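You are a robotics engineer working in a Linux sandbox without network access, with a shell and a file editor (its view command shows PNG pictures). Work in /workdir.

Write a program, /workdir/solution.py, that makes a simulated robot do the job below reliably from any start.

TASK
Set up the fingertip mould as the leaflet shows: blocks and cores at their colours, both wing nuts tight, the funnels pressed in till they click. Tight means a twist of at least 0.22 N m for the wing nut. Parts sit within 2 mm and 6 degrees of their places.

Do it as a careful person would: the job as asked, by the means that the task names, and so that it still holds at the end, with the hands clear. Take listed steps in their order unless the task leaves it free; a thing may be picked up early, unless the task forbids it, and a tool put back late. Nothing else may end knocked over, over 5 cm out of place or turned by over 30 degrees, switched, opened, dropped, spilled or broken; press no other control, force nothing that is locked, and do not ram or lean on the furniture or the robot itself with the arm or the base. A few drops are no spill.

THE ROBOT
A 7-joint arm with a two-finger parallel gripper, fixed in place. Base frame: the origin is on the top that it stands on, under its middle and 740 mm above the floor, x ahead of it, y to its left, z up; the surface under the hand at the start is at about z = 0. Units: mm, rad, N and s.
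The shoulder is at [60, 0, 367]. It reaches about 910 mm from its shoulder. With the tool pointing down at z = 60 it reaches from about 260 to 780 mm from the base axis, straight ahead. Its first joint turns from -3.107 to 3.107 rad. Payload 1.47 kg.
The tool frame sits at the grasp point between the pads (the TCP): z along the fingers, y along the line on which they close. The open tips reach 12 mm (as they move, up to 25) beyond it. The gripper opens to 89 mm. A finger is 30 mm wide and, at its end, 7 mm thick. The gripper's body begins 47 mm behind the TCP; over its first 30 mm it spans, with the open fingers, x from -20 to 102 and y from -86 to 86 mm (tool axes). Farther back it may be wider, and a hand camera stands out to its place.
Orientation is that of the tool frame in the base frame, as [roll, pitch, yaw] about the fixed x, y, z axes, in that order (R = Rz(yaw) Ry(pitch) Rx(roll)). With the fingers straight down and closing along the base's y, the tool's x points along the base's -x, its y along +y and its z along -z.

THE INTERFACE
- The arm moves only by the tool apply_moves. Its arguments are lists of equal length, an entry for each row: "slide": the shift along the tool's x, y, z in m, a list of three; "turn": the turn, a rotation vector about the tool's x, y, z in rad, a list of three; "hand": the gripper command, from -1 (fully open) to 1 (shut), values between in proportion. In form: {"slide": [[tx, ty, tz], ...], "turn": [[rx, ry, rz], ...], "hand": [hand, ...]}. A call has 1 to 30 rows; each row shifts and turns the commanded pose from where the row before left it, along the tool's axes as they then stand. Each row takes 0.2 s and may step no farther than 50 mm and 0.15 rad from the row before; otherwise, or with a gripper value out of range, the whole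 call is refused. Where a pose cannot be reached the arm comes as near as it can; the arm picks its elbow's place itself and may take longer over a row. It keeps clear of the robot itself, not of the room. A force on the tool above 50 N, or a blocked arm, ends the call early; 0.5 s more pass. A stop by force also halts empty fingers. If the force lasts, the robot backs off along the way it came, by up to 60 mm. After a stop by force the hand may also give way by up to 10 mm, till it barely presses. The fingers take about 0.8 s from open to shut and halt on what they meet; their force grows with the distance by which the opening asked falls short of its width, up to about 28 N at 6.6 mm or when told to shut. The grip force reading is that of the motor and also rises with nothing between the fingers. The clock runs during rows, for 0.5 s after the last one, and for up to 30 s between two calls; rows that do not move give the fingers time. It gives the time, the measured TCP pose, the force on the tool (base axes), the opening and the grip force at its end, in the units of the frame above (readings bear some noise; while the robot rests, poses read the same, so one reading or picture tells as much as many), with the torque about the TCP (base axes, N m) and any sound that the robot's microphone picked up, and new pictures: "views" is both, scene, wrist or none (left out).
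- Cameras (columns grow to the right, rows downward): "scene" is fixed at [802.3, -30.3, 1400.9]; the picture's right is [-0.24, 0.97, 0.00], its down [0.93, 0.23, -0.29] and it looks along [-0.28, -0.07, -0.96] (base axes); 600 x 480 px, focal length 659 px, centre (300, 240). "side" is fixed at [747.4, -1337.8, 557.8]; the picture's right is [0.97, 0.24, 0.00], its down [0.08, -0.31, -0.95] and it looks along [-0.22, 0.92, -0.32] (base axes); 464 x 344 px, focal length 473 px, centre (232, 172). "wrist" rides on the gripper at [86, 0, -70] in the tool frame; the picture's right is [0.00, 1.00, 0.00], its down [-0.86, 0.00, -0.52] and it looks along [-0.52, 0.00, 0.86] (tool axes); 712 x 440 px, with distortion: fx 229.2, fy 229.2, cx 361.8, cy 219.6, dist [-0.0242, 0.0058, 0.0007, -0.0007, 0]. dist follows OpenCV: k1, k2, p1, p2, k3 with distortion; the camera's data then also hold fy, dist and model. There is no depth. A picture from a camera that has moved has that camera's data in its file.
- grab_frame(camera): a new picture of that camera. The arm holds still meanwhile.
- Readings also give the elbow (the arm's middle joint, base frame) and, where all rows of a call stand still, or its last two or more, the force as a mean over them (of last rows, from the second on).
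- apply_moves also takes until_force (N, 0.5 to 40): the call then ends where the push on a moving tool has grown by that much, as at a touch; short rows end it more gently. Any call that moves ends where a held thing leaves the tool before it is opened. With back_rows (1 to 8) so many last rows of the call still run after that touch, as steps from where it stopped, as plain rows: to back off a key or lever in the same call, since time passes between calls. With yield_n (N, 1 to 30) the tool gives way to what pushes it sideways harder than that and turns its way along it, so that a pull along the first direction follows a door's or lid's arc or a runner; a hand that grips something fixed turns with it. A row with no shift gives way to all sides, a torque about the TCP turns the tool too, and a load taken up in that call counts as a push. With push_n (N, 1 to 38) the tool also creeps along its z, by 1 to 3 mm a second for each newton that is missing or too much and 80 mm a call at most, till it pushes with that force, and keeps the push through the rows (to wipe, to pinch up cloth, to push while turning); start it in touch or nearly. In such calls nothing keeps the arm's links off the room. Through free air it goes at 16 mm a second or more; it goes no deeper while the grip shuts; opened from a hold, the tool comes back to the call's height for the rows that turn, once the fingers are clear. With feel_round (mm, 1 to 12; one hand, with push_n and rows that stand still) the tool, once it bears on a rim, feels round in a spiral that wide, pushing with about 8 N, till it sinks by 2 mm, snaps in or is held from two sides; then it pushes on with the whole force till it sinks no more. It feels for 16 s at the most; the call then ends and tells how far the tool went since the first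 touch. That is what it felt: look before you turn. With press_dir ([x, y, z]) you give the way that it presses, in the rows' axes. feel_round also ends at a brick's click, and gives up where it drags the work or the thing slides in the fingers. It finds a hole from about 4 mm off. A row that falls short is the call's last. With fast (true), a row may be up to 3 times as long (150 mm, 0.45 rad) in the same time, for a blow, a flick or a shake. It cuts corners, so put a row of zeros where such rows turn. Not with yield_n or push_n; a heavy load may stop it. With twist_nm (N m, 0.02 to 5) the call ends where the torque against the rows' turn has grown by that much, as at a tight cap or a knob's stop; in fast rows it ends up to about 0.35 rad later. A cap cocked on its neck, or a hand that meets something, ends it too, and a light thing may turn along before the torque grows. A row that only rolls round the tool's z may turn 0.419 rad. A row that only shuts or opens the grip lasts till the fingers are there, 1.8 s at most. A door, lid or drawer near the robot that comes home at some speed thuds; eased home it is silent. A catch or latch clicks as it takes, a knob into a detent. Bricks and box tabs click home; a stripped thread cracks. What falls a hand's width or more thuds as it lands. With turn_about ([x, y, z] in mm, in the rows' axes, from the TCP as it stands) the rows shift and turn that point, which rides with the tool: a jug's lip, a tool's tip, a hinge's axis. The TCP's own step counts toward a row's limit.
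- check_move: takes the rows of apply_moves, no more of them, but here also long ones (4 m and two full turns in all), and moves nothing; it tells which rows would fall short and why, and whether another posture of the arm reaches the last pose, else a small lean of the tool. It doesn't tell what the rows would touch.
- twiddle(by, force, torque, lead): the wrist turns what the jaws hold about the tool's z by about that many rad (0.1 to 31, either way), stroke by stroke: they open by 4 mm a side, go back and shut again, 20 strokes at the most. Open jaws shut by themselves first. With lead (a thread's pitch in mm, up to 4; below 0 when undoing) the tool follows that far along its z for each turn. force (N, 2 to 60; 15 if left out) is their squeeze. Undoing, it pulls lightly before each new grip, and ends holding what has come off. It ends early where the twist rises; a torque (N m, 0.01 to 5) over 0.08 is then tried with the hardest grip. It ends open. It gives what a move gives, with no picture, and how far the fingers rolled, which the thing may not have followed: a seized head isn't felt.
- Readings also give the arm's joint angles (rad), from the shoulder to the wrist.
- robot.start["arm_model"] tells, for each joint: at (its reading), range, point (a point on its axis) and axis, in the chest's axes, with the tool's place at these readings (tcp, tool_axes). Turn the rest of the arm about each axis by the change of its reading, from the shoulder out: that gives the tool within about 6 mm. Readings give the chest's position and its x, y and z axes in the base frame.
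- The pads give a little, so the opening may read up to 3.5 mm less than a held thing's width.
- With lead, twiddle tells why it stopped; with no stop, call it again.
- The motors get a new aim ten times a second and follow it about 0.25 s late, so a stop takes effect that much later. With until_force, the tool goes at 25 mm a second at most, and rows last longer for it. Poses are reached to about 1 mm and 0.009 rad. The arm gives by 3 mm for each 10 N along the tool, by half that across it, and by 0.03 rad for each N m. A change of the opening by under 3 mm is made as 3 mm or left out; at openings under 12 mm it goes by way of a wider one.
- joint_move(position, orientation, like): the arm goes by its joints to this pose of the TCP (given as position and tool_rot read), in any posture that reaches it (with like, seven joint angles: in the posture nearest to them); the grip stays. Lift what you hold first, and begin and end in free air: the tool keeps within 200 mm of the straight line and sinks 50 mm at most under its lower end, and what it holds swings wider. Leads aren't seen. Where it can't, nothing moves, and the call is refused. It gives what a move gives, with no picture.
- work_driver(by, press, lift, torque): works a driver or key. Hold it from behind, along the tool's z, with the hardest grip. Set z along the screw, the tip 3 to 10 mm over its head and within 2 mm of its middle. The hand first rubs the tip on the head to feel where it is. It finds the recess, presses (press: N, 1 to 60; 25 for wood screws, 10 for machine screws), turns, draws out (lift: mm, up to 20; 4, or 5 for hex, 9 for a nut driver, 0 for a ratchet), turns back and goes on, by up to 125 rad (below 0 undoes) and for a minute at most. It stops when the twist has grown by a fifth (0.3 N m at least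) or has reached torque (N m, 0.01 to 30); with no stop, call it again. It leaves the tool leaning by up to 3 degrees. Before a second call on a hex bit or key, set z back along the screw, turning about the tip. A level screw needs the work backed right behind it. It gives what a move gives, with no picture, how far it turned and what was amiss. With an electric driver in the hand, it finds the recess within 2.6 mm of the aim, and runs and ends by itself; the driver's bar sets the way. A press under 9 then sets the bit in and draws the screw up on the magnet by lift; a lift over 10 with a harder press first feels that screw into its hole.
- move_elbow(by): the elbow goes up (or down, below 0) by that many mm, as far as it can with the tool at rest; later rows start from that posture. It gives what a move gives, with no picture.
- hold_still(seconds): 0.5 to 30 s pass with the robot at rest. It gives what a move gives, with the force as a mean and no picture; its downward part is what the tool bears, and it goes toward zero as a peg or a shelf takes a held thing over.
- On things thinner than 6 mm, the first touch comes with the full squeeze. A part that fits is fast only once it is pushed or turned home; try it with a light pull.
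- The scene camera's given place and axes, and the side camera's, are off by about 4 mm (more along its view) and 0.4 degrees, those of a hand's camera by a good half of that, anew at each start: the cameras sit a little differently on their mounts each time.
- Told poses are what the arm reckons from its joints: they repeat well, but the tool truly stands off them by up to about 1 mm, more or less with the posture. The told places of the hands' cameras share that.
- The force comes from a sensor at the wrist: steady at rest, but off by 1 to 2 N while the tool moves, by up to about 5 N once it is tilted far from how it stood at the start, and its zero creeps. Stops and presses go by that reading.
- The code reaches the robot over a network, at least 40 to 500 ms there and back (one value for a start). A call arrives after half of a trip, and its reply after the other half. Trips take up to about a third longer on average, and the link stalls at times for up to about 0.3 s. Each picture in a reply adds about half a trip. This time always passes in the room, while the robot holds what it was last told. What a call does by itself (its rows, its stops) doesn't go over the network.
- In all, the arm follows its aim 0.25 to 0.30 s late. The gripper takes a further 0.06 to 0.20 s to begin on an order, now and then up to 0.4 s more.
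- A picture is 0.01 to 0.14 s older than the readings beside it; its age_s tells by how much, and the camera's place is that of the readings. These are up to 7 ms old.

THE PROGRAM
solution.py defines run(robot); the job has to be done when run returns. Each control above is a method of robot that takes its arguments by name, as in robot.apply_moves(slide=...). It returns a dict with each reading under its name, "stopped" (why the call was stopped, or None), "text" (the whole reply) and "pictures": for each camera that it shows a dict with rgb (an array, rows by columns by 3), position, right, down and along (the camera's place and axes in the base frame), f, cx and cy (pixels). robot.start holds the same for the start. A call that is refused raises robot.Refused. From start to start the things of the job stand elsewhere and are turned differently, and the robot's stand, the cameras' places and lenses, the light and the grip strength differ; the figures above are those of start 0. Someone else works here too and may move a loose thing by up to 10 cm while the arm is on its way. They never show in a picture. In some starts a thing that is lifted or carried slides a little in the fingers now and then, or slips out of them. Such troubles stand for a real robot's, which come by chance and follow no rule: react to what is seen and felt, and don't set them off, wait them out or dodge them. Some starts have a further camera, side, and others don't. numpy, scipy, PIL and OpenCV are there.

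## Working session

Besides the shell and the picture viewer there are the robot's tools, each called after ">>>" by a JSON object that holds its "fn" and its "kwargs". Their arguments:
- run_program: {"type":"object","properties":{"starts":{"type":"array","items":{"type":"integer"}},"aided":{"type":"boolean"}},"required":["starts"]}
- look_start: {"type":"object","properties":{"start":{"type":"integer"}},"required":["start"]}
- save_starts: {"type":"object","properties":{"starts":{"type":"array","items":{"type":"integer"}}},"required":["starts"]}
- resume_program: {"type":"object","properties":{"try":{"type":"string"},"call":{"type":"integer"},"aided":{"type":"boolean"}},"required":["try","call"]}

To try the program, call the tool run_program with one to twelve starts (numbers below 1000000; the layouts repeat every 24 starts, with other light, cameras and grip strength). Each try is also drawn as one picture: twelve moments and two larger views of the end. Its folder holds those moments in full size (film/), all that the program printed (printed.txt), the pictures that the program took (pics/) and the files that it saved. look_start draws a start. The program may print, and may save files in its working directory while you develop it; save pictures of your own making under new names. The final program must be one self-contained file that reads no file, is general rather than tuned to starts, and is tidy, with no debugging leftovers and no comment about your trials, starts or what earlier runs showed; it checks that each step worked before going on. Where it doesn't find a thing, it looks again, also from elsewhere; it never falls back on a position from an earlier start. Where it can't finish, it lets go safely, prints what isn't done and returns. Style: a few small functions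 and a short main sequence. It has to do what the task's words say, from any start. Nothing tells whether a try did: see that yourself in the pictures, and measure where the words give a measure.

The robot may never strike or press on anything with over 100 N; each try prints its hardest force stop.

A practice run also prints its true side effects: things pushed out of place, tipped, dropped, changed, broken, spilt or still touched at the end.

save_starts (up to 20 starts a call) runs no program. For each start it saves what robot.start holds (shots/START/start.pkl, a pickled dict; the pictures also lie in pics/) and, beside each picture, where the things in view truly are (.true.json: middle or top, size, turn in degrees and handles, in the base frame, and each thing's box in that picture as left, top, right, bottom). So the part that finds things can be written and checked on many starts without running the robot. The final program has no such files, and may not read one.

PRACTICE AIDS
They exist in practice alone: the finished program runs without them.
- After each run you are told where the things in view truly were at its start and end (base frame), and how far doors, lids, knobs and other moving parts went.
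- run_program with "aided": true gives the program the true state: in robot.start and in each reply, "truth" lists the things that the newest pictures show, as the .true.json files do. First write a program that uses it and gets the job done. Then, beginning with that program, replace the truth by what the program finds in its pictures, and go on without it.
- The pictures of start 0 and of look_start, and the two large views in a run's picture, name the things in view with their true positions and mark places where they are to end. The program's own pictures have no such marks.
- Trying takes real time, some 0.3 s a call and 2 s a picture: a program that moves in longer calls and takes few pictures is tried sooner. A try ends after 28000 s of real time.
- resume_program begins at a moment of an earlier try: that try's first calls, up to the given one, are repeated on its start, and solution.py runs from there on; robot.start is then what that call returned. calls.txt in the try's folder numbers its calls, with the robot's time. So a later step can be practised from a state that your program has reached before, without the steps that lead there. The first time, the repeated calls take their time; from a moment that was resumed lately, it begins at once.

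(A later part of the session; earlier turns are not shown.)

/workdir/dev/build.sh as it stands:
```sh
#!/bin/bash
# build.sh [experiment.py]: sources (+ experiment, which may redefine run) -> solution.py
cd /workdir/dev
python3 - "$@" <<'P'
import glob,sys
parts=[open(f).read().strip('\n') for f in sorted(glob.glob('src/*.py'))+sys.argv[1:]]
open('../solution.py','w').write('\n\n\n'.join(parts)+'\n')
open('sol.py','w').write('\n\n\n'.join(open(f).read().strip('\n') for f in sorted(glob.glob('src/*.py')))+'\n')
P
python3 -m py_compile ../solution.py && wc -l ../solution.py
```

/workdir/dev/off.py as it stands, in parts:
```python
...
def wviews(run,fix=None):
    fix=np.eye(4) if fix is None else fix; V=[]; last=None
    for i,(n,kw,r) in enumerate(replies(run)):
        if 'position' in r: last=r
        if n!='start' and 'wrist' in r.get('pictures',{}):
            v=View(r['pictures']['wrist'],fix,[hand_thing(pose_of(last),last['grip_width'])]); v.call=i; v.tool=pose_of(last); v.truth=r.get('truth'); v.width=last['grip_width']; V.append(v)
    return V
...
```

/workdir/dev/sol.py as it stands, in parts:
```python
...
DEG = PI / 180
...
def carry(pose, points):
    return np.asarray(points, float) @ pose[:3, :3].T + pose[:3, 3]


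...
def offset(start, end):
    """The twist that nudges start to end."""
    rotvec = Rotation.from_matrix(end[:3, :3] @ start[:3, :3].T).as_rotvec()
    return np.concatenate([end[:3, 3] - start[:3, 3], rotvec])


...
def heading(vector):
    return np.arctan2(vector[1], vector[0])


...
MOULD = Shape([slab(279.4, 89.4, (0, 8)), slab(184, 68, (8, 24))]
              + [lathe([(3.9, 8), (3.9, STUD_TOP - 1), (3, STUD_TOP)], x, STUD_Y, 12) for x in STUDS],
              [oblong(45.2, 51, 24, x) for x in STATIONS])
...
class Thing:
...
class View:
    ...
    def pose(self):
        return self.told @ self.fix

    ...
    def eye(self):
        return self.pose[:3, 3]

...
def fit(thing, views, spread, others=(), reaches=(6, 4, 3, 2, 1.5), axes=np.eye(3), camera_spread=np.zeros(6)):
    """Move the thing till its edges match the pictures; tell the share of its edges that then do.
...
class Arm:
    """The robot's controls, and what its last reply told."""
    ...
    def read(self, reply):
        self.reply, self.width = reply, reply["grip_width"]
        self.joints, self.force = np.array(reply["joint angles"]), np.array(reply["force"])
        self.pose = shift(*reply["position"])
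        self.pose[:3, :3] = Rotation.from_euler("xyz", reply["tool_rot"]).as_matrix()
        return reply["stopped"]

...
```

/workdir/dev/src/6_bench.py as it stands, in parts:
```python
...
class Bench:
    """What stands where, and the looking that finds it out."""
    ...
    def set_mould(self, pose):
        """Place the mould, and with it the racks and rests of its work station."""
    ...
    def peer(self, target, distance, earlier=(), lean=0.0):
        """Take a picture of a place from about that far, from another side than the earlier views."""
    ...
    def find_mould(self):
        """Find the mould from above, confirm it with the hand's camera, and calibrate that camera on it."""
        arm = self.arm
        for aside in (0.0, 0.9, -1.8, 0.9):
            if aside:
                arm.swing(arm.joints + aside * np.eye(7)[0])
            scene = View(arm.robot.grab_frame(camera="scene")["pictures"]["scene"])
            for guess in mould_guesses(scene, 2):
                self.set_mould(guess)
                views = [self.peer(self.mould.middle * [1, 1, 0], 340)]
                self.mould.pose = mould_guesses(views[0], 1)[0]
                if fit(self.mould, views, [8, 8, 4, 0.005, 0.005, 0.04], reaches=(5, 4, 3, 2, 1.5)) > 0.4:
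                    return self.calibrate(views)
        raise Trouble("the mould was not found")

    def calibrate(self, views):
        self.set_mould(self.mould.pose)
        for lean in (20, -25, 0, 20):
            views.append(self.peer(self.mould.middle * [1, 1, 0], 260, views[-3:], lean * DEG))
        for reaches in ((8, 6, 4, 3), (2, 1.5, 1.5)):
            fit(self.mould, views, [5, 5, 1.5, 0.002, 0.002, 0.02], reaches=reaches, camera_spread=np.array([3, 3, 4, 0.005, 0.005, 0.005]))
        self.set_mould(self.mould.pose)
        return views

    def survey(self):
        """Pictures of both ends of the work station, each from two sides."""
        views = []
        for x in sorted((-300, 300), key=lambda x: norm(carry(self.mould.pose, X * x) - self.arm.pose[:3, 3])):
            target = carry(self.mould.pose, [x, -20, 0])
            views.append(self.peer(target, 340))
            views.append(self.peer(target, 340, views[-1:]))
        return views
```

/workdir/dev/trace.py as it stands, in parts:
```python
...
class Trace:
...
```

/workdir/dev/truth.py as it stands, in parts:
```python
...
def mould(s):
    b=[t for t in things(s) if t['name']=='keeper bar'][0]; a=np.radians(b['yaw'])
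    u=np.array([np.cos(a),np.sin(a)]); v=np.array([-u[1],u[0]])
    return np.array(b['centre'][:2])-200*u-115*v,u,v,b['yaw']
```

View /workdir/view/a.png

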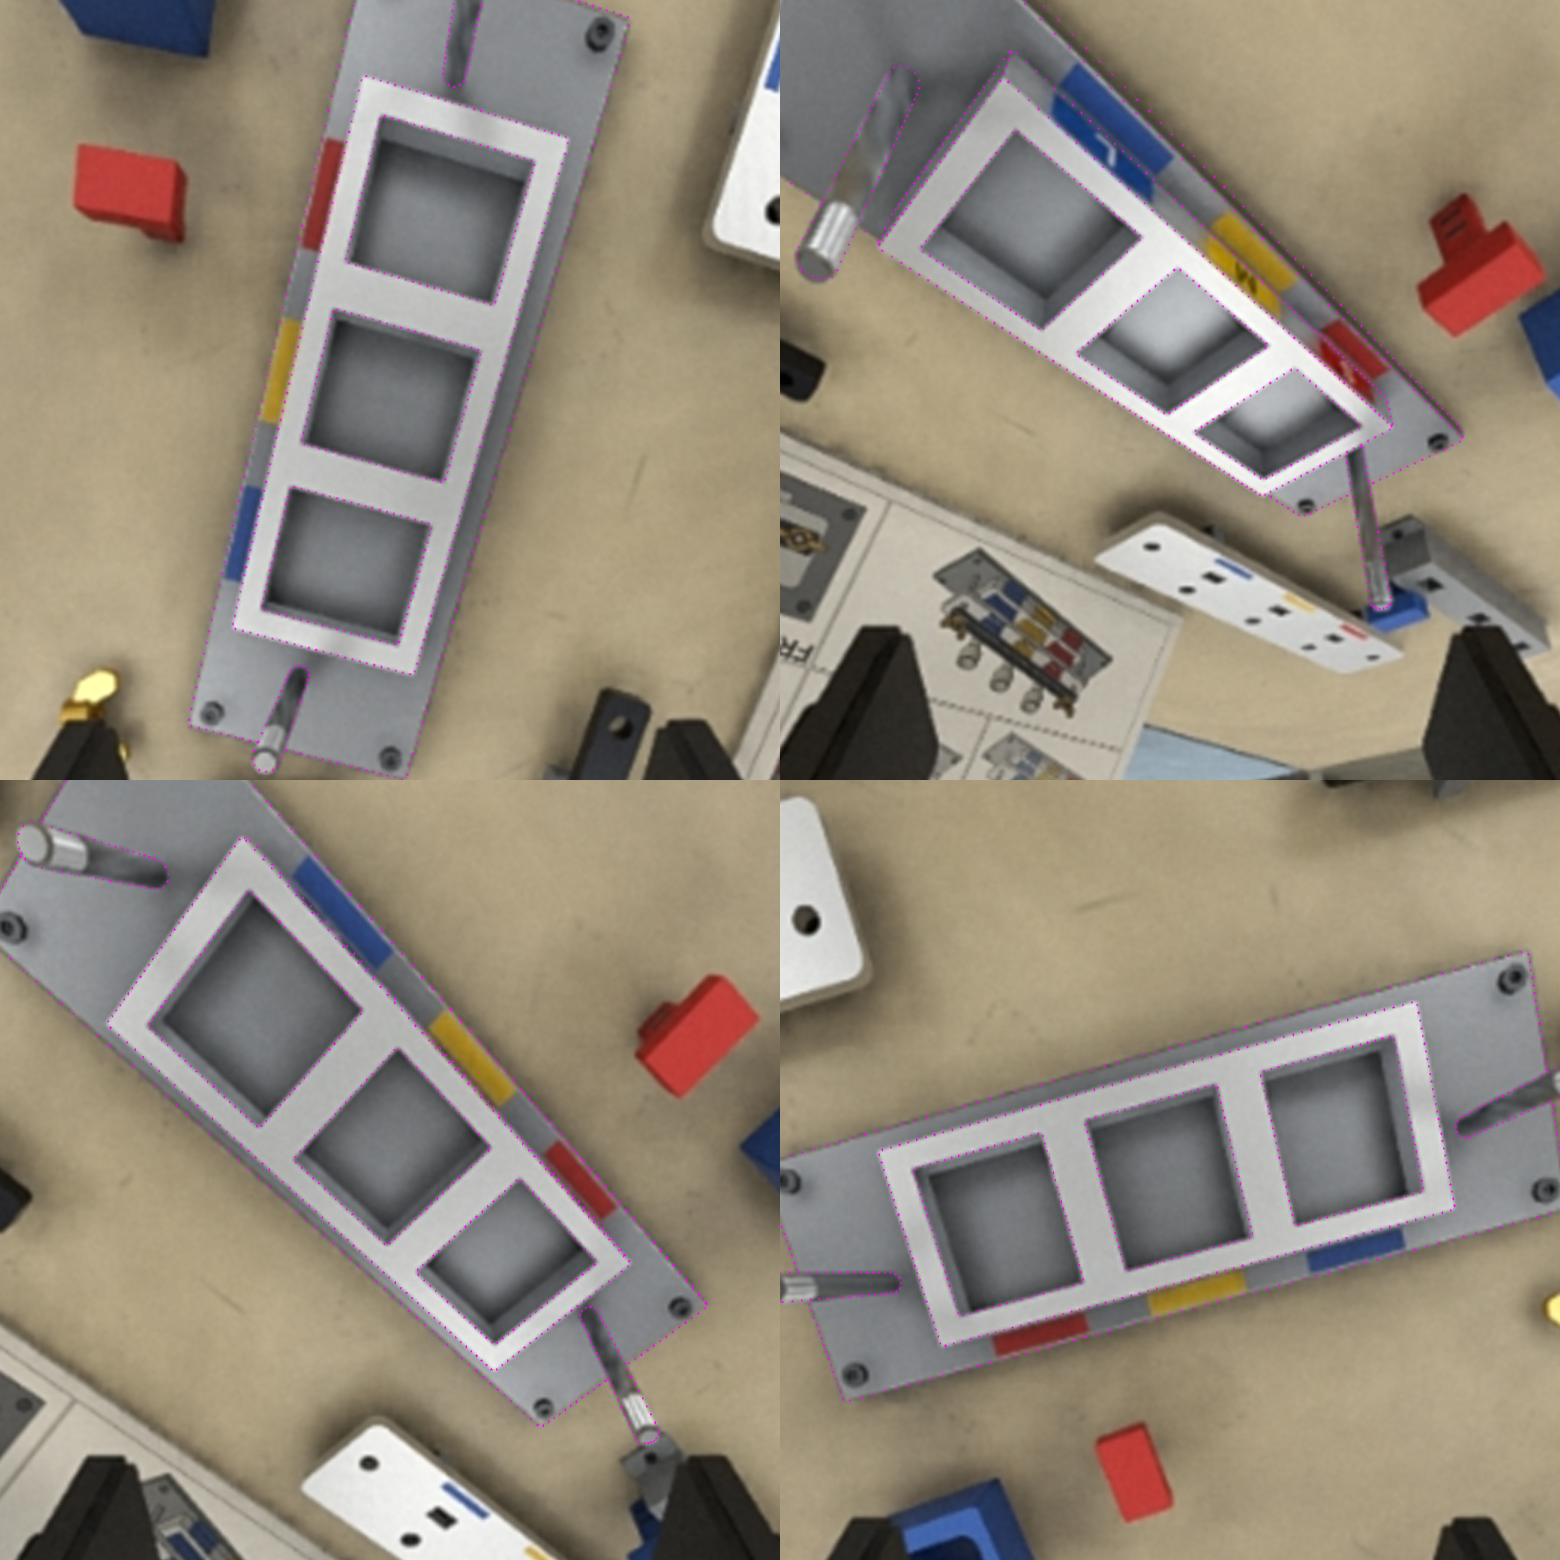

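```bash
cd /workdir/dev; cat > t1.py <<'E'
from off import *
cal=pickle.load(open(glob.glob('/workdir/runs/008*')[0]+'/cal.pkl','rb'))
for idx in ([0,1,2,3,4],list(range(9)),[0,1,2,5,6,7,8],[0,5,6,7,8]):
    V=wviews('008',cal['fix'].copy()); V=[V[i] for i in idx]
    m=Thing('mould',MOULD,cal['mould'])
    for reaches in ((4,3,2),(2,1.5,1.5),(2,1.5,1.5)):
        q=fit(m,V,[5, 5, 1.5, 0.002, 0.002, 0.02], reaches=reaches, camera_spread=np.array([3, 3, 4, 0.005, 0.005, 0.005]))
    print(idx,round(q,2),m.pose[:3,3],heading(m.pose[:,0])/DEG,m.pose[:2,2]*1000,offset(np.eye(4),V[0].fix)*[1,1,1,1e3,1e3,1e3])
    for v in V:
        t=Thing('m',MOULD,m.pose); q=fit(t,[v],[3,3,3,1e-4,1e-4,.02],reaches=(2,1.5)); print('    ',round(q,2),offset(m.pose,t.pose)*[1,1,1,1e3,1e3,1e3])
E
python3 t1.py
```

```text
[0, 1, 2, 3, 4] 0.93 [ 475.087 -206.042   -0.868] 134.4520671129579 [-4.01   3.447] [-0.616  0.677 -5.877  0.61  -0.222  8.432]
     0.86 [ 0.017  0.043 -0.179  0.001 -0.002 -1.703]
     0.96 [-0.058  0.085  0.144  0.    -0.     0.126]
     0.91 [ 0.091 -0.041 -0.087 -0.003 -0.006  0.997]
     0.93 [-0.072  0.008  0.014 -0.003  0.    -0.126]
     0.96 [ 0.042 -0.022  0.519 -0.008 -0.003 -0.205]
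[0, 1, 2, 3, 4, 5, 6, 7, 8] 0.92 [ 475.065 -206.073   -0.748] 135.02434813648782 [-1.216  3.356] [-1.441  1.132 -5.558  2.626  5.611 -0.163]
     0.85 [-0.106  0.236 -0.528  0.001 -0.002 -1.183]
     0.94 [-0.024  0.127  0.225 -0.006 -0.004  0.216]
     0.91 [ 0.105 -0.199 -0.38   0.006  0.003  1.539]
     0.93 [-0.093 -0.077 -0.262 -0.003 -0.003  0.025]
     0.96 [ 0.044 -0.068  0.258 -0.006 -0.003 -0.372]
     0.98 [-0.258  0.251 -0.156  0.004  0.    -2.211]
     0.97 [-0.188  0.214 -0.178  0.005  0.002 -0.719]
     0.86 [ 0.78  -2.071 -2.641 -0.001  0.    -3.923]
     0.98 [ 0.324 -0.676  0.144  0.     0.    -2.073]
[0, 1, 2, 5, 6, 7, 8] 0.9 [ 475.123 -205.863   -0.588] 135.00669074991012 [-2.555  0.707] [-1.579  0.967 -5.679  1.815  5.657  0.134]
     0.86 [-0.016  0.037 -0.668  0.001 -0.003 -0.853]
     0.94 [ 0.008  0.079  0.125 -0.008 -0.003  0.249]
     0.92 [-0.    -0.264 -0.401 -0.003 -0.001  1.143]
     0.98 [-0.162  0.255 -0.098  0.004  0.    -2.116]
     0.95 [-0.321  0.284 -0.375  0.002  0.003 -1.099]
     0.83 [ 0.534 -2.014 -2.296 -0.001  0.    -3.497]
     0.99 [ 0.267 -0.723  0.125  0.     0.    -1.193]
[0, 5, 6, 7, 8] 0.88 [ 475.075 -205.896   -1.173] 134.94821215698985 [-4.789  0.247] [-1.697  1.425 -5.154  3.889  6.086 -0.3  ]
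     0.87 [ 0.102  0.112 -0.531  0.001 -0.002  0.295]
     0.97 [-0.164  0.069 -0.199  0.003  0.002 -1.152]
     0.95 [-0.199  0.248 -0.357  0.003  0.003  0.352]
     0.85 [ 0.801 -2.225 -2.661 -0.001  0.001 -2.84 ]
     0.98 [ 0.597 -0.658  0.198  0.     0.     0.31 ]
```

```bash
cd /workdir/dev; python3 - <<'E'
s=open('src/6_bench.py').read()
a=s.index('    def calibrate(self, views):')
s=s[:a]+'''    def calibrate(self, views):
        """Fit the mould's pose and the hand camera's true place on its mount to these views."""
        for reaches in ((8, 6, 4, 3), (2, 1.5, 1.5)):
            fit(self.mould, views, [5, 5, 1.5, 0.002, 0.002, 0.02], reaches=reaches,
                camera_spread=np.array([3, 3, 4, 0.005, 0.005, 0.005]))
        self.set_mould(self.mould.pose)

    def survey(self, views):
        """Look at the mould from near, and at both ends of the work station from two sides."""
        for x, lean in ((-70, 20), (70, -25), (70, 20), (-70, -25)):
            views.append(self.peer(carry(self.mould.pose, X * x), 240, views[-2:], lean * DEG))
        self.calibrate(views)
        for x in (-300, 300):
            views.append(self.peer(carry(self.mould.pose, [x, -40, 0]), 340))
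            views.append(self.peer(carry(self.mould.pose, [x, -40, 0]), 340, views[-1:]))
        self.calibrate(views)
        return views
'''
s=s.replace("""                    return self.calibrate(views)
""","""                    self.set_mould(self.mould.pose)
                    return views
""")
open('src/6_bench.py','w').write(s)
E
cat > e2.py <<'E'
def run(robot):
    t=_time.time(); robot=Trace(robot); a=Arm(robot); b=Bench(a)
    V=b.survey(b.find_mould())
    print(b.mould.pose[:3,3],heading(b.mould.pose[:,0])/DEG,b.mould.pose[:2,2]*1000,offset(np.eye(4),a.camera_fix)*[1,1,1,1e3,1e3,1e3],round(_time.time()-t))
    _pk.dump(dict(mould=b.mould.pose,fix=a.camera_fix),open('cal.pkl','wb'))
E
./build.sh trace.py e2.py
```

```text
724 ../solution.py
```

>>> {"fn": "run_program", "kwargs": {"starts": [0,1,2,3,4,5,6,7,8,9,10,11], "aided": true}}

```text
start 0: the program ran to its end; ended at 31 s after 19 calls; force stops 0; side effects: none; picture: runs/009_start0/film.png
truly, at the start (base frame, mm): cavity block middle [256.0, -9.0, 18.0], turned -48.0 degrees; finger core middle [341.0, 89.0, 21.0], turned 79.0 degrees; cavity block middle [192.0, 161.0, 18.0], turned 71.0 degrees; finger core middle [285.0, 182.0, 25.0], turned -45.0 degrees; cavity block middle [385.0, -136.0, 18.0], turned 93.0 degrees; finger core middle [329.0, 138.0, 25.0], turned -45.0 degrees; core plate middle [456.0, 145.0, 16.0], turned -45.0 degrees; keeper bar middle [739.0, -138.0, 17.0], turned -45.0 degrees; wing nut middle [513.0, -270.0, 9.0], turned -25.0 degrees; wing nut middle [484.0, -367.0, 9.0], turned -100.0 degrees; pouring funnel middle [674.0, -244.0, 19.0], turned -96.0 degrees; pouring funnel middle [725.0, -258.0, 36.0], turned -45.0 degrees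; pouring funnel middle [751.0, -338.0, 11.0], turned 35.0 degrees
truly, at the end (base frame, mm): cavity block middle [256.0, -9.0, 18.0], turned -48.0 degrees; finger core middle [341.0, 89.0, 21.0], turned 79.0 degrees; cavity block middle [192.0, 161.0, 18.0], turned 71.0 degrees; finger core middle [285.0, 182.0, 25.0], turned -45.0 degrees; cavity block middle [385.0, -136.0, 18.0], turned 93.0 degrees; finger core middle [329.0, 138.0, 25.0], turned -45.0 degrees; core plate middle [456.0, 145.0, 16.0], turned -45.0 degrees; keeper bar middle [739.0, -138.0, 17.0], turned -45.0 degrees; wing nut middle [513.0, -270.0, 9.0], turned -25.0 degrees; wing nut middle [484.0, -367.0, 9.0], turned -100.0 degrees; pouring funnel middle [674.0, -244.0, 19.0], turned -96.0 degrees; pouring funnel middle [725.0, -258.0, 36.0], turned -45.0 degrees; pouring funnel middle [751.0, -338.0, 11.0], turned 35.0 degrees; leaflet middle [717.0, 99.0, 133.0], turned -48.0 degrees
[515.58760426 -79.29628348  -0.94365089] -45.076104860805444 [0.89274553 1.29084882] [-1.13707492 -0.22464285  4.36560256  3.16948789 -4.38493743  2.59202432] 28

start 1: the program ran to its end; ended at 30 s after 20 calls; force stops 0; side effects: none; picture: runs/009_start1/film.png
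truly, at the start (base frame, mm): cavity block middle [526.0, -527.0, 18.0], turned -172.0 degrees; finger core middle [281.0, -457.0, 21.0], turned -166.0 degrees; cavity block middle [373.0, -505.0, 18.0], turned 3.0 degrees; finger core middle [294.0, -721.0, 21.0], turned -10.0 degrees; cavity block middle [391.0, -401.0, 18.0], turned -114.0 degrees; finger core middle [270.0, -565.0, 25.0], turned 90.0 degrees; core plate middle [170.0, -477.0, 16.0], turned 90.0 degrees; keeper bar middle [175.0, -80.0, 17.0], turned 90.0 degrees; wing nut middle [410.0, -97.0, 9.0], turned 69.0 degrees; wing nut middle [416.0, -23.0, 9.0], turned -112.0 degrees; pouring funnel middle [226.0, -120.0, 11.0], turned 143.0 degrees; pouring funnel middle [215.0, -70.0, 11.0], turned 52.0 degrees; pouring funnel middle [308.0, 67.0, 11.0], turned 137.0 degrees
truly, at the end (base frame, mm): cavity block middle [526.0, -527.0, 18.0], turned -172.0 degrees; finger core middle [281.0, -457.0, 21.0], turned -166.0 degrees; cavity block middle [373.0, -505.0, 18.0], turned 3.0 degrees; finger core middle [294.0, -721.0, 21.0], turned -10.0 degrees; cavity block middle [391.0, -401.0, 18.0], turned -114.0 degrees; finger core middle [270.0, -565.0, 25.0], turned 90.0 degrees; core plate middle [170.0, -477.0, 16.0], turned 90.0 degrees; keeper bar middle [175.0, -80.0, 17.0], turned 90.0 degrees; wing nut middle [410.0, -97.0, 9.0], turned 69.0 degrees; wing nut middle [416.0, -23.0, 9.0], turned -112.0 degrees; pouring funnel middle [226.0, -120.0, 11.0], turned 143.0 degrees; pouring funnel middle [215.0, -70.0, 11.0], turned 52.0 degrees; pouring funnel middle [308.0, 67.0, 11.0], turned 137.0 degrees
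[ 289.86772405 -282.11972863   -1.25869929] 89.99740418742971 [1.33958774 2.83342449] [ 0.46535813 -1.75440046  0.86726552 -0.41105331 -5.06096324  1.15780756] 27

start 2: the program ran to its end; ended at 32 s after 19 calls; force stops 0; side effects: none; picture: runs/009_start2/film.png
truly, at the start (base frame, mm): cavity block middle [254.0, -15.0, 18.0], turned 2.0 degrees; finger core middle [399.0, 33.0, 21.0], turned 90.0 degrees; cavity block middle [159.0, 33.0, 18.0], turned -54.0 degrees; finger core middle [272.0, 204.0, 21.0], turned 44.0 degrees; cavity block middle [307.0, -181.0, 18.0], turned 27.0 degrees; finger core middle [315.0, 125.0, 21.0], turned 90.0 degrees; core plate middle [456.0, 74.0, 16.0], turned -45.0 degrees; keeper bar middle [739.0, -209.0, 17.0], turned -45.0 degrees; wing nut middle [455.0, -366.0, 9.0], turned -81.0 degrees; wing nut middle [585.0, -356.0, 9.0], turned 80.0 degrees; pouring funnel middle [685.0, -191.0, 11.0], turned -108.0 degrees; pouring funnel middle [660.0, -418.0, 11.0], turned 147.0 degrees; pouring funnel middle [701.0, -534.0, 11.0], turned -65.0 degrees
truly, at the end (base frame, mm): cavity block middle [254.0, -15.0, 18.0], turned 2.0 degrees; finger core middle [399.0, 33.0, 21.0], turned 90.0 degrees; cavity block middle [159.0, 33.0, 18.0], turned -54.0 degrees; finger core middle [272.0, 204.0, 21.0], turned 44.0 degrees; cavity block middle [307.0, -181.0, 18.0], turned 27.0 degrees; finger core middle [315.0, 125.0, 21.0], turned 90.0 degrees; core plate middle [456.0, 74.0, 16.0], turned -45.0 degrees; keeper bar middle [739.0, -209.0, 17.0], turned -45.0 degrees; wing nut middle [455.0, -366.0, 9.0], turned -81.0 degrees; wing nut middle [585.0, -356.0, 9.0], turned 80.0 degrees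; pouring funnel middle [685.0, -191.0, 11.0], turned -108.0 degrees; pouring funnel middle [660.0, -418.0, 11.0], turned 147.0 degrees; pouring funnel middle [701.0, -534.0, 11.0], turned -65.0 degrees; leaflet middle [757.0, 2.0, 133.0], turned -45.0 degrees
[ 515.65164951 -149.68068981   -0.51644648] -45.00640515800255 [1.36967614 1.88705991] [ 0.18903464  0.35052798 -1.94712431 -0.13989623 -2.16194505 -0.28337971] 31

start 3: the program ran to its end; ended at 34 s after 21 calls; force stops 0; side effects: none; picture: runs/009_start3/film.png
truly, at the start (base frame, mm): cavity block middle [224.0, -129.0, 18.0], turned -142.0 degrees; finger core middle [358.0, 85.0, 21.0], turned -23.0 degrees; cavity block middle [205.0, 73.0, 18.0], turned -62.0 degrees; finger core middle [391.0, 230.0, 21.0], turned -118.0 degrees; cavity block middle [268.0, -215.0, 18.0], turned -165.0 degrees; finger core middle [293.0, 103.0, 25.0], turned -45.0 degrees; core plate middle [421.0, 110.0, 16.0], turned -45.0 degrees; keeper bar middle [704.0, -173.0, 17.0], turned -45.0 degrees; wing nut middle [413.0, -184.0, 9.0], turned 78.0 degrees; wing nut middle [423.0, -401.0, 9.0], turned 14.0 degrees; pouring funnel middle [414.0, -273.0, 11.0], turned -113.0 degrees; pouring funnel middle [670.0, -313.0, 11.0], turned 64.0 degrees; pouring funnel middle [730.0, -334.0, 36.0], turned -45.0 degrees
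truly, at the end (base frame, mm): cavity block middle [224.0, -129.0, 18.0], turned -142.0 degrees; finger core middle [358.0, 85.0, 21.0], turned -23.0 degrees; cavity block middle [205.0, 73.0, 18.0], turned -62.0 degrees; finger core middle [391.0, 230.0, 21.0], turned -118.0 degrees; cavity block middle [268.0, -215.0, 18.0], turned -165.0 degrees; finger core middle [293.0, 103.0, 25.0], turned -45.0 degrees; core plate middle [421.0, 110.0, 16.0], turned -45.0 degrees; keeper bar middle [704.0, -173.0, 17.0], turned -45.0 degrees; wing nut middle [413.0, -184.0, 9.0], turned 78.0 degrees; wing nut middle [423.0, -401.0, 9.0], turned 14.0 degrees; pouring funnel middle [414.0, -273.0, 11.0], turned -113.0 degrees; pouring funnel middle [670.0, -313.0, 11.0], turned 64.0 degrees; pouring funnel middle [730.0, -334.0, 36.0], turned -45.0 degrees
[ 4.81352172e+02 -1.12868565e+02 -1.83658004e-01] -45.02566000028417 [ 2.29069065 -2.63776748] [ 0.79980682  2.03178496 -0.14885898  0.32275048  2.50487174  4.03753031] 30

start 4: the program ran to its end; ended at 36 s after 19 calls; force stops 0; side effects: none; picture: runs/009_start4/film.png
truly, at the start (base frame, mm): cavity block middle [745.0, -227.0, 18.0], turned 16.0 degrees; finger core middle [565.0, -166.0, 21.0], turned 50.0 degrees; cavity block middle [806.0, -287.0, 18.0], turned 141.0 degrees; finger core middle [762.0, -365.0, 21.0], turned -34.0 degrees; cavity block middle [637.0, -207.0, 18.0], turned -130.0 degrees; finger core middle [601.0, -390.0, 21.0], turned 44.0 degrees; core plate middle [534.0, -428.0, 16.0], turned 135.0 degrees; keeper bar middle [251.0, -145.0, 17.0], turned 135.0 degrees; wing nut middle [427.0, -46.0, 9.0], turned -26.0 degrees; wing nut middle [376.0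, 110.0, 9.0], turned -83.0 degrees; pouring funnel middle [357.0, -85.0, 11.0], turned -23.0 degrees; pouring funnel middle [143.0, -154.0, 11.0], turned -57.0 degrees; pouring funnel middle [310.0, 64.0, 11.0], turned -160.0 degrees; leaflet middle [267.0, -380.0, 133.0], turned 133.0 degrees; leaflet middle [77.0, -602.0, 133.0], turned -45.0 degrees
truly, at the end (base frame, mm): cavity block middle [745.0, -227.0, 18.0], turned 16.0 degrees; finger core middle [565.0, -166.0, 21.0], turned 50.0 degrees; cavity block middle [806.0, -287.0, 18.0], turned 141.0 degrees; finger core middle [762.0, -365.0, 21.0], turned -34.0 degrees; cavity block middle [637.0, -207.0, 18.0], turned -130.0 degrees; finger core middle [601.0, -390.0, 21.0], turned 44.0 degrees; core plate middle [534.0, -428.0, 16.0], turned 135.0 degrees; keeper bar middle [251.0, -145.0, 17.0], turned 135.0 degrees; wing nut middle [427.0, -46.0, 9.0], turned -26.0 degrees; wing nut middle [376.0, 110.0, 9.0], turned -83.0 degrees; pouring funnel middle [357.0, -85.0, 11.0], turned -23.0 degrees; pouring funnel middle [143.0, -154.0, 11.0], turned -57.0 degrees; pouring funnel middle [310.0, 64.0, 11.0], turned -160.0 degrees; leaflet middle [267.0, -380.0, 133.0], turned 133.0 degrees
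[ 475.06623777 -205.98183951   -0.76464293] 135.00065864911747 [-0.32521761  0.07173903] [-1.31846447e+00  3.12382313e-03 -5.27088057e+00 -1.31699258e+00
  4.89232398e+00 -6.36588924e-01] 30

start 5: the program ran to its end; ended at 33 s after 21 calls; force stops 0; side effects: none; picture: runs/009_start5/film.png
truly, at the start (base frame, mm): cavity block middle [221.0, -56.0, 18.0], turned -91.0 degrees; finger core middle [202.0, -144.0, 21.0], turned -41.0 degrees; cavity block middle [230.0, 15.0, 18.0], turned -101.0 degrees; finger core middle [321.0, 125.0, 21.0], turned -133.0 degrees; cavity block middle [123.0, -190.0, 18.0], turned 32.0 degrees; finger core middle [330.0, -35.0, 25.0], turned -90.0 degrees; core plate middle [425.0, -120.0, 16.0], turned -90.0 degrees; keeper bar middle [425.0, -520.0, 17.0], turned -90.0 degrees; wing nut middle [160.0, -394.0, 9.0], turned -138.0 degrees; wing nut middle [257.0, -548.0, 9.0], turned 167.0 degrees; pouring funnel middle [280.0, -495.0, 11.0], turned 174.0 degrees; pouring funnel middle [282.0, -625.0, 11.0], turned -113.0 degrees; pouring funnel middle [183.0, -756.0, 11.0], turned -144.0 degrees; leaflet middle [578.0, -291.0, 133.0], turned -92.0 degrees
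truly, at the end (base frame, mm): cavity block middle [221.0, -56.0, 18.0], turned -91.0 degrees; finger core middle [202.0, -144.0, 21.0], turned -41.0 degrees; cavity block middle [230.0, 15.0, 18.0], turned -101.0 degrees; finger core middle [321.0, 125.0, 21.0], turned -133.0 degrees; cavity block middle [123.0, -190.0, 18.0], turned 32.0 degrees; finger core middle [330.0, -35.0, 25.0], turned -90.0 degrees; core plate middle [425.0, -120.0, 16.0], turned -90.0 degrees; keeper bar middle [425.0, -520.0, 17.0], turned -90.0 degrees; wing nut middle [160.0, -394.0, 9.0], turned -138.0 degrees; wing nut middle [257.0, -548.0, 9.0], turned 167.0 degrees; pouring funnel middle [280.0, -495.0, 11.0], turned 174.0 degrees; pouring funnel middle [282.0, -625.0, 11.0], turned -113.0 degrees; pouring funnel middle [183.0, -756.0, 11.0], turned -144.0 degrees
[ 3.08683466e+02 -3.19795646e+02 -5.30271449e-02] -90.00646730868448 [-1.93080209 -0.43232688] [0.63301418 0.21647651 4.61523357 0.35094969 0.51378143 3.33265993] 29

start 6: the program ran to its end; ended at 31 s after 20 calls; force stops 0; side effects: none; picture: runs/009_start6/film.png
truly, at the start (base frame, mm): cavity block middle [218.0, -257.0, 18.0], turned 107.0 degrees; finger core middle [318.0, -237.0, 21.0], turned -174.0 degrees; cavity block middle [177.0, 45.0, 18.0], turned -15.0 degrees; finger core middle [272.0, 102.0, 21.0], turned -100.0 degrees; cavity block middle [263.0, -113.0, 18.0], turned 4.0 degrees; finger core middle [282.0, 6.0, 21.0], turned 112.0 degrees; core plate middle [421.0, 39.0, 16.0], turned -45.0 degrees; keeper bar middle [704.0, -244.0, 17.0], turned -45.0 degrees; wing nut middle [348.0, -395.0, 9.0], turned 130.0 degrees; wing nut middle [529.0, -485.0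, 9.0], turned -103.0 degrees; pouring funnel middle [622.0, -293.0, 11.0], turned -72.0 degrees; pouring funnel middle [586.0, -454.0, 11.0], turned 107.0 degrees; pouring funnel middle [671.0, -518.0, 11.0], turned -16.0 degrees; leaflet middle [694.0, -6.0, 133.0], turned -45.0 degrees
truly, at the end (base frame, mm): cavity block middle [218.0, -257.0, 18.0], turned 107.0 degrees; finger core middle [318.0, -237.0, 21.0], turned -174.0 degrees; cavity block middle [177.0, 45.0, 18.0], turned -15.0 degrees; finger core middle [272.0, 102.0, 21.0], turned -100.0 degrees; cavity block middle [263.0, -113.0, 18.0], turned 4.0 degrees; finger core middle [282.0, 6.0, 21.0], turned 112.0 degrees; core plate middle [421.0, 39.0, 16.0], turned -45.0 degrees; keeper bar middle [704.0, -244.0, 17.0], turned -45.0 degrees; wing nut middle [348.0, -395.0, 9.0], turned 130.0 degrees; wing nut middle [529.0, -485.0, 9.0], turned -103.0 degrees; pouring funnel middle [622.0, -293.0, 11.0], turned -72.0 degrees; pouring funnel middle [586.0, -454.0, 11.0], turned 107.0 degrees; pouring funnel middle [671.0, -518.0, 11.0], turned -16.0 degrees; leaflet middle [694.0, -6.0, 133.0], turned -45.0 degrees
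[ 480.06196646 -184.76353066   -0.69941343] -45.13401896967527 [0.10908883 0.07287128] [-0.1112676   2.6237534  -1.2158156   2.42263014  0.547366    3.11510751] 29

start 7: the program ran to its end; ended at 37 s after 20 calls; force stops 0; side effects: none; picture: runs/009_start7/film.png
truly, at the start (base frame, mm): cavity block middle [220.0, -87.0, 18.0], turned -134.0 degrees; finger core middle [350.0, -112.0, 21.0], turned -62.0 degrees; cavity block middle [178.0, 5.0, 18.0], turned -74.0 degrees; finger core middle [489.0, 45.0, 21.0], turned -33.0 degrees; cavity block middle [201.0, -164.0, 18.0], turned 170.0 degrees; finger core middle [308.0, -59.0, 21.0], turned -107.0 degrees; core plate middle [425.0, -170.0, 16.0], turned -90.0 degrees; keeper bar middle [425.0, -570.0, 17.0], turned -90.0 degrees; wing nut middle [221.0, -550.0, 9.0], turned 142.0 degrees; wing nut middle [101.0, -702.0, 9.0], turned 143.0 degrees; pouring funnel middle [206.0, -492.0, 11.0], turned -1.0 degrees; pouring funnel middle [372.0, -635.0, 11.0], turned 20.0 degrees; pouring funnel middle [194.0, -774.0, 11.0], turned -177.0 degrees
truly, at the end (base frame, mm): cavity block middle [220.0, -87.0, 18.0], turned -134.0 degrees; finger core middle [350.0, -112.0, 21.0], turned -62.0 degrees; cavity block middle [178.0, 5.0, 18.0], turned -74.0 degrees; finger core middle [489.0, 45.0, 21.0], turned -33.0 degrees; cavity block middle [201.0, -164.0, 18.0], turned 170.0 degrees; finger core middle [308.0, -59.0, 21.0], turned -107.0 degrees; core plate middle [425.0, -170.0, 16.0], turned -90.0 degrees; keeper bar middle [425.0, -570.0, 17.0], turned -90.0 degrees; wing nut middle [221.0, -550.0, 9.0], turned 142.0 degrees; wing nut middle [101.0, -702.0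, 9.0], turned 143.0 degrees; pouring funnel middle [206.0, -492.0, 11.0], turned -1.0 degrees; pouring funnel middle [372.0, -635.0, 11.0], turned 20.0 degrees; pouring funnel middle [194.0, -774.0, 11.0], turned -177.0 degrees; leaflet middle [580.0, -394.0, 133.0], turned -89.0 degrees
[ 309.97234134 -368.50548987   -0.54443132] -89.99578939998568 [ 1.24401284 -0.20480834] [-2.27389488  0.33093749  2.72337448 -0.02157609 -0.10998408  2.18578674] 33

start 8: the program ran to its end; ended at 33 s after 21 calls; force stops 0; side effects: none; picture: runs/009_start8/film.png
truly, at the start (base frame, mm): cavity block middle [235.0, 360.0, 18.0], turned -86.0 degrees; finger core middle [206.0, 143.0, 21.0], turned 106.0 degrees; cavity block middle [179.0, 443.0, 18.0], turned -60.0 degrees; finger core middle [369.0, 462.0, 21.0], turned 20.0 degrees; cavity block middle [52.0, 251.0, 18.0], turned 20.0 degrees; finger core middle [217.0, 260.0, 21.0], turned 71.0 degrees; core plate middle [425.0, 280.0, 16.0], turned -90.0 degrees; keeper bar middle [425.0, -120.0, 17.0], turned -90.0 degrees; wing nut middle [181.0, -40.0, 9.0], turned 114.0 degrees; wing nut middle [166.0, -159.0, 9.0], turned 56.0 degrees; pouring funnel middle [290.0, -159.0, 11.0], turned 178.0 degrees; pouring funnel middle [387.0, -217.0, 11.0], turned -21.0 degrees; pouring funnel middle [436.0, -329.0, 11.0], turned -150.0 degrees
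truly, at the end (base frame, mm): cavity block middle [235.0, 360.0, 18.0], turned -86.0 degrees; finger core middle [206.0, 143.0, 21.0], turned 106.0 degrees; cavity block middle [179.0, 443.0, 18.0], turned -60.0 degrees; finger core middle [369.0, 462.0, 21.0], turned 20.0 degrees; cavity block middle [52.0, 251.0, 18.0], turned 20.0 degrees; finger core middle [217.0, 260.0, 21.0], turned 71.0 degrees; core plate middle [425.0, 280.0, 16.0], turned -90.0 degrees; keeper bar middle [425.0, -120.0, 17.0], turned -90.0 degrees; wing nut middle [181.0, -40.0, 9.0], turned 114.0 degrees; wing nut middle [166.0, -159.0, 9.0], turned 56.0 degrees; pouring funnel middle [290.0, -159.0, 11.0], turned 178.0 degrees; pouring funnel middle [387.0, -217.0, 11.0], turned -21.0 degrees; pouring funnel middle [436.0, -329.0, 11.0], turned -150.0 degrees
[308.71631756  81.37801731  -0.49666276] -89.90633402066199 [ 1.47889406 -0.78664658] [ 0.52172104  2.58043677  1.05133862  6.35505884  3.7390607  -0.02653515] 30

start 9: the program ran to its end; ended at 38 s after 22 calls; force stops 0; side effects: none; picture: runs/009_start9/film.png
truly, at the start (base frame, mm): cavity block middle [191.0, 327.0, 18.0], turned -118.0 degrees; finger core middle [288.0, 269.0, 21.0], turned -107.0 degrees; cavity block middle [266.0, 388.0, 18.0], turned -95.0 degrees; finger core middle [386.0, 439.0, 21.0], turned -110.0 degrees; cavity block middle [171.0, 159.0, 18.0], turned -52.0 degrees; finger core middle [355.0, 352.0, 21.0], turned 105.0 degrees; core plate middle [425.0, 280.0, 16.0], turned -90.0 degrees; keeper bar middle [425.0, -120.0, 17.0], turned -90.0 degrees; wing nut middle [216.0, -133.0, 9.0], turned -46.0 degrees; wing nut middle [277.0, -342.0, 9.0],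 turned -11.0 degrees; pouring funnel middle [314.0, -73.0, 11.0], turned 90.0 degrees; pouring funnel middle [396.0, -193.0, 11.0], turned -8.0 degrees; pouring funnel middle [296.0, -285.0, 12.0], turned -80.0 degrees; leaflet middle [575.0, 110.0, 133.0], turned -93.0 degrees
truly, at the end (base frame, mm): cavity block middle [191.0, 327.0, 18.0], turned -118.0 degrees; finger core middle [288.0, 269.0, 21.0], turned -107.0 degrees; cavity block middle [266.0, 388.0, 18.0], turned -95.0 degrees; finger core middle [386.0, 439.0, 21.0], turned -110.0 degrees; cavity block middle [171.0, 159.0, 18.0], turned -52.0 degrees; finger core middle [355.0, 352.0, 21.0], turned 105.0 degrees; core plate middle [425.0, 280.0, 16.0], turned -90.0 degrees; keeper bar middle [425.0, -120.0, 17.0], turned -90.0 degrees; wing nut middle [216.0, -133.0, 9.0], turned -46.0 degrees; wing nut middle [277.0, -342.0, 9.0], turned -11.0 degrees; pouring funnel middle [314.0, -73.0, 11.0], turned 90.0 degrees; pouring funnel middle [396.0, -193.0, 11.0], turned -8.0 degrees; pouring funnel middle [296.0, -285.0, 12.0], turned -80.0 degrees
[315.12864845  79.40084211   3.84868547] -90.53768754555743 [-5.4274681   9.74850981] [-1.170772    1.78296743 -4.20757885  1.62158674  3.15398305  4.3205463 ] 33

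start 10: the program ran to its end; ended at 36 s after 20 calls; force stops 0; side effects: none; picture: runs/009_start10/film.png
truly, at the start (base frame, mm): cavity block middle [728.0, -276.0, 18.0], turned 148.0 degrees; finger core middle [653.0, -297.0, 21.0], turned -122.0 degrees; cavity block middle [853.0, -259.0, 18.0], turned 134.0 degrees; finger core middle [585.0, -527.0, 21.0], turned -131.0 degrees; cavity block middle [679.0, -151.0, 18.0], turned -134.0 degrees; finger core middle [661.0, -350.0, 25.0], turned 135.0 degrees; core plate middle [532.0, -365.0, 16.0], turned 136.0 degrees; keeper bar middle [251.0, -74.0, 17.0], turned 135.0 degrees; wing nut middle [561.0, 9.0, 9.0], turned 16.0 degrees; wing nut middle [443.0, 124.0, 11.0], turned 131.0 degrees; pouring funnel middle [296.0, -43.0, 11.0], turned 121.0 degrees; pouring funnel middle [264.0, 101.0, 11.0], turned 92.0 degrees; pouring funnel middle [269.0, 241.0, 11.0], turned 172.0 degrees; leaflet middle [271.0, -313.0, 133.0], turned 134.0 degrees; leaflet middle [77.0, -531.0, 133.0], turned -45.0 degrees
truly, at the end (base frame, mm): cavity block middle [728.0, -276.0, 18.0], turned 148.0 degrees; finger core middle [653.0, -297.0, 21.0], turned -122.0 degrees; cavity block middle [853.0, -259.0, 18.0], turned 134.0 degrees; finger core middle [585.0, -527.0, 21.0], turned -131.0 degrees; cavity block middle [679.0, -151.0, 18.0], turned -134.0 degrees; finger core middle [661.0, -350.0, 25.0], turned 135.0 degrees; core plate middle [532.0, -365.0, 16.0], turned 136.0 degrees; keeper bar middle [251.0, -74.0, 17.0], turned 135.0 degrees; wing nut middle [561.0, 9.0, 9.0], turned 16.0 degrees; wing nut middle [443.0, 124.0, 11.0], turned 131.0 degrees; pouring funnel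 middle [296.0, -43.0, 11.0], turned 121.0 degrees; pouring funnel middle [264.0, 101.0, 11.0], turned 92.0 degrees; pouring funnel middle [269.0, 241.0, 11.0], turned 172.0 degrees; leaflet middle [271.0, -313.0, 133.0], turned 134.0 degrees
[ 471.73863435 -134.28106368   -0.49993271] 135.0591916794887 [1.55795835 1.01331584] [-2.5719284   0.05140834  1.37911753  2.85635175  1.25119126  1.47816603] 31

start 11: the program ran to its end; ended at 37 s after 19 calls; force stops 0; side effects: none; picture: runs/009_start11/film.png
truly, at the start (base frame, mm): cavity block middle [542.0, 375.0, 18.0], turned -94.0 degrees; finger core middle [599.0, 245.0, 21.0], turned 125.0 degrees; cavity block middle [642.0, 415.0, 18.0], turned -124.0 degrees; finger core middle [756.0, 368.0, 21.0], turned 129.0 degrees; cavity block middle [499.0, 204.0, 18.0], turned 73.0 degrees; finger core middle [704.0, 237.0, 25.0], turned -135.0 degrees; core plate middle [715.0, 109.0, 16.0], turned -138.0 degrees; keeper bar middle [428.0, -173.0, 17.0], turned -135.0 degrees; wing nut middle [343.0, -26.0, 8.0], turned -157.0 degrees; wing nut middle [261.0, 43.0, 9.0], turned -109.0 degrees; pouring funnel middle [430.0, -120.0, 11.0], turned -96.0 degrees; pouring funnel middle [341.0, -177.0, 11.0], turned 104.0 degrees; pouring funnel middle [372.0, -363.0, 11.0], turned -169.0 degrees
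truly, at the end (base frame, mm): cavity block middle [542.0, 375.0, 18.0], turned -94.0 degrees; finger core middle [599.0, 245.0, 21.0], turned 125.0 degrees; cavity block middle [642.0, 415.0, 18.0], turned -124.0 degrees; finger core middle [756.0, 368.0, 21.0], turned 129.0 degrees; cavity block middle [499.0, 204.0, 18.0], turned 73.0 degrees; finger core middle [704.0, 237.0, 25.0], turned -135.0 degrees; core plate middle [715.0, 109.0, 16.0], turned -138.0 degrees; keeper bar middle [428.0, -173.0, 17.0], turned -135.0 degrees; wing nut middle [343.0, -26.0, 8.0], turned -157.0 degrees; wing nut middle [261.0, 43.0, 9.0], turned -109.0 degrees; pouring funnel middle [430.0, -120.0, 11.0], turned -96.0 degrees; pouring funnel middle [341.0, -177.0, 11.0], turned 104.0 degrees; pouring funnel middle [372.0, -363.0, 11.0], turned -169.0 degrees
[496.2068034   54.55274056  -1.01439404] -135.03670796556304 [-0.39360553  2.74939139] [ 0.41613681  2.55921928 -0.1899954   4.97578386 -1.84944593  0.14125199] 33
```

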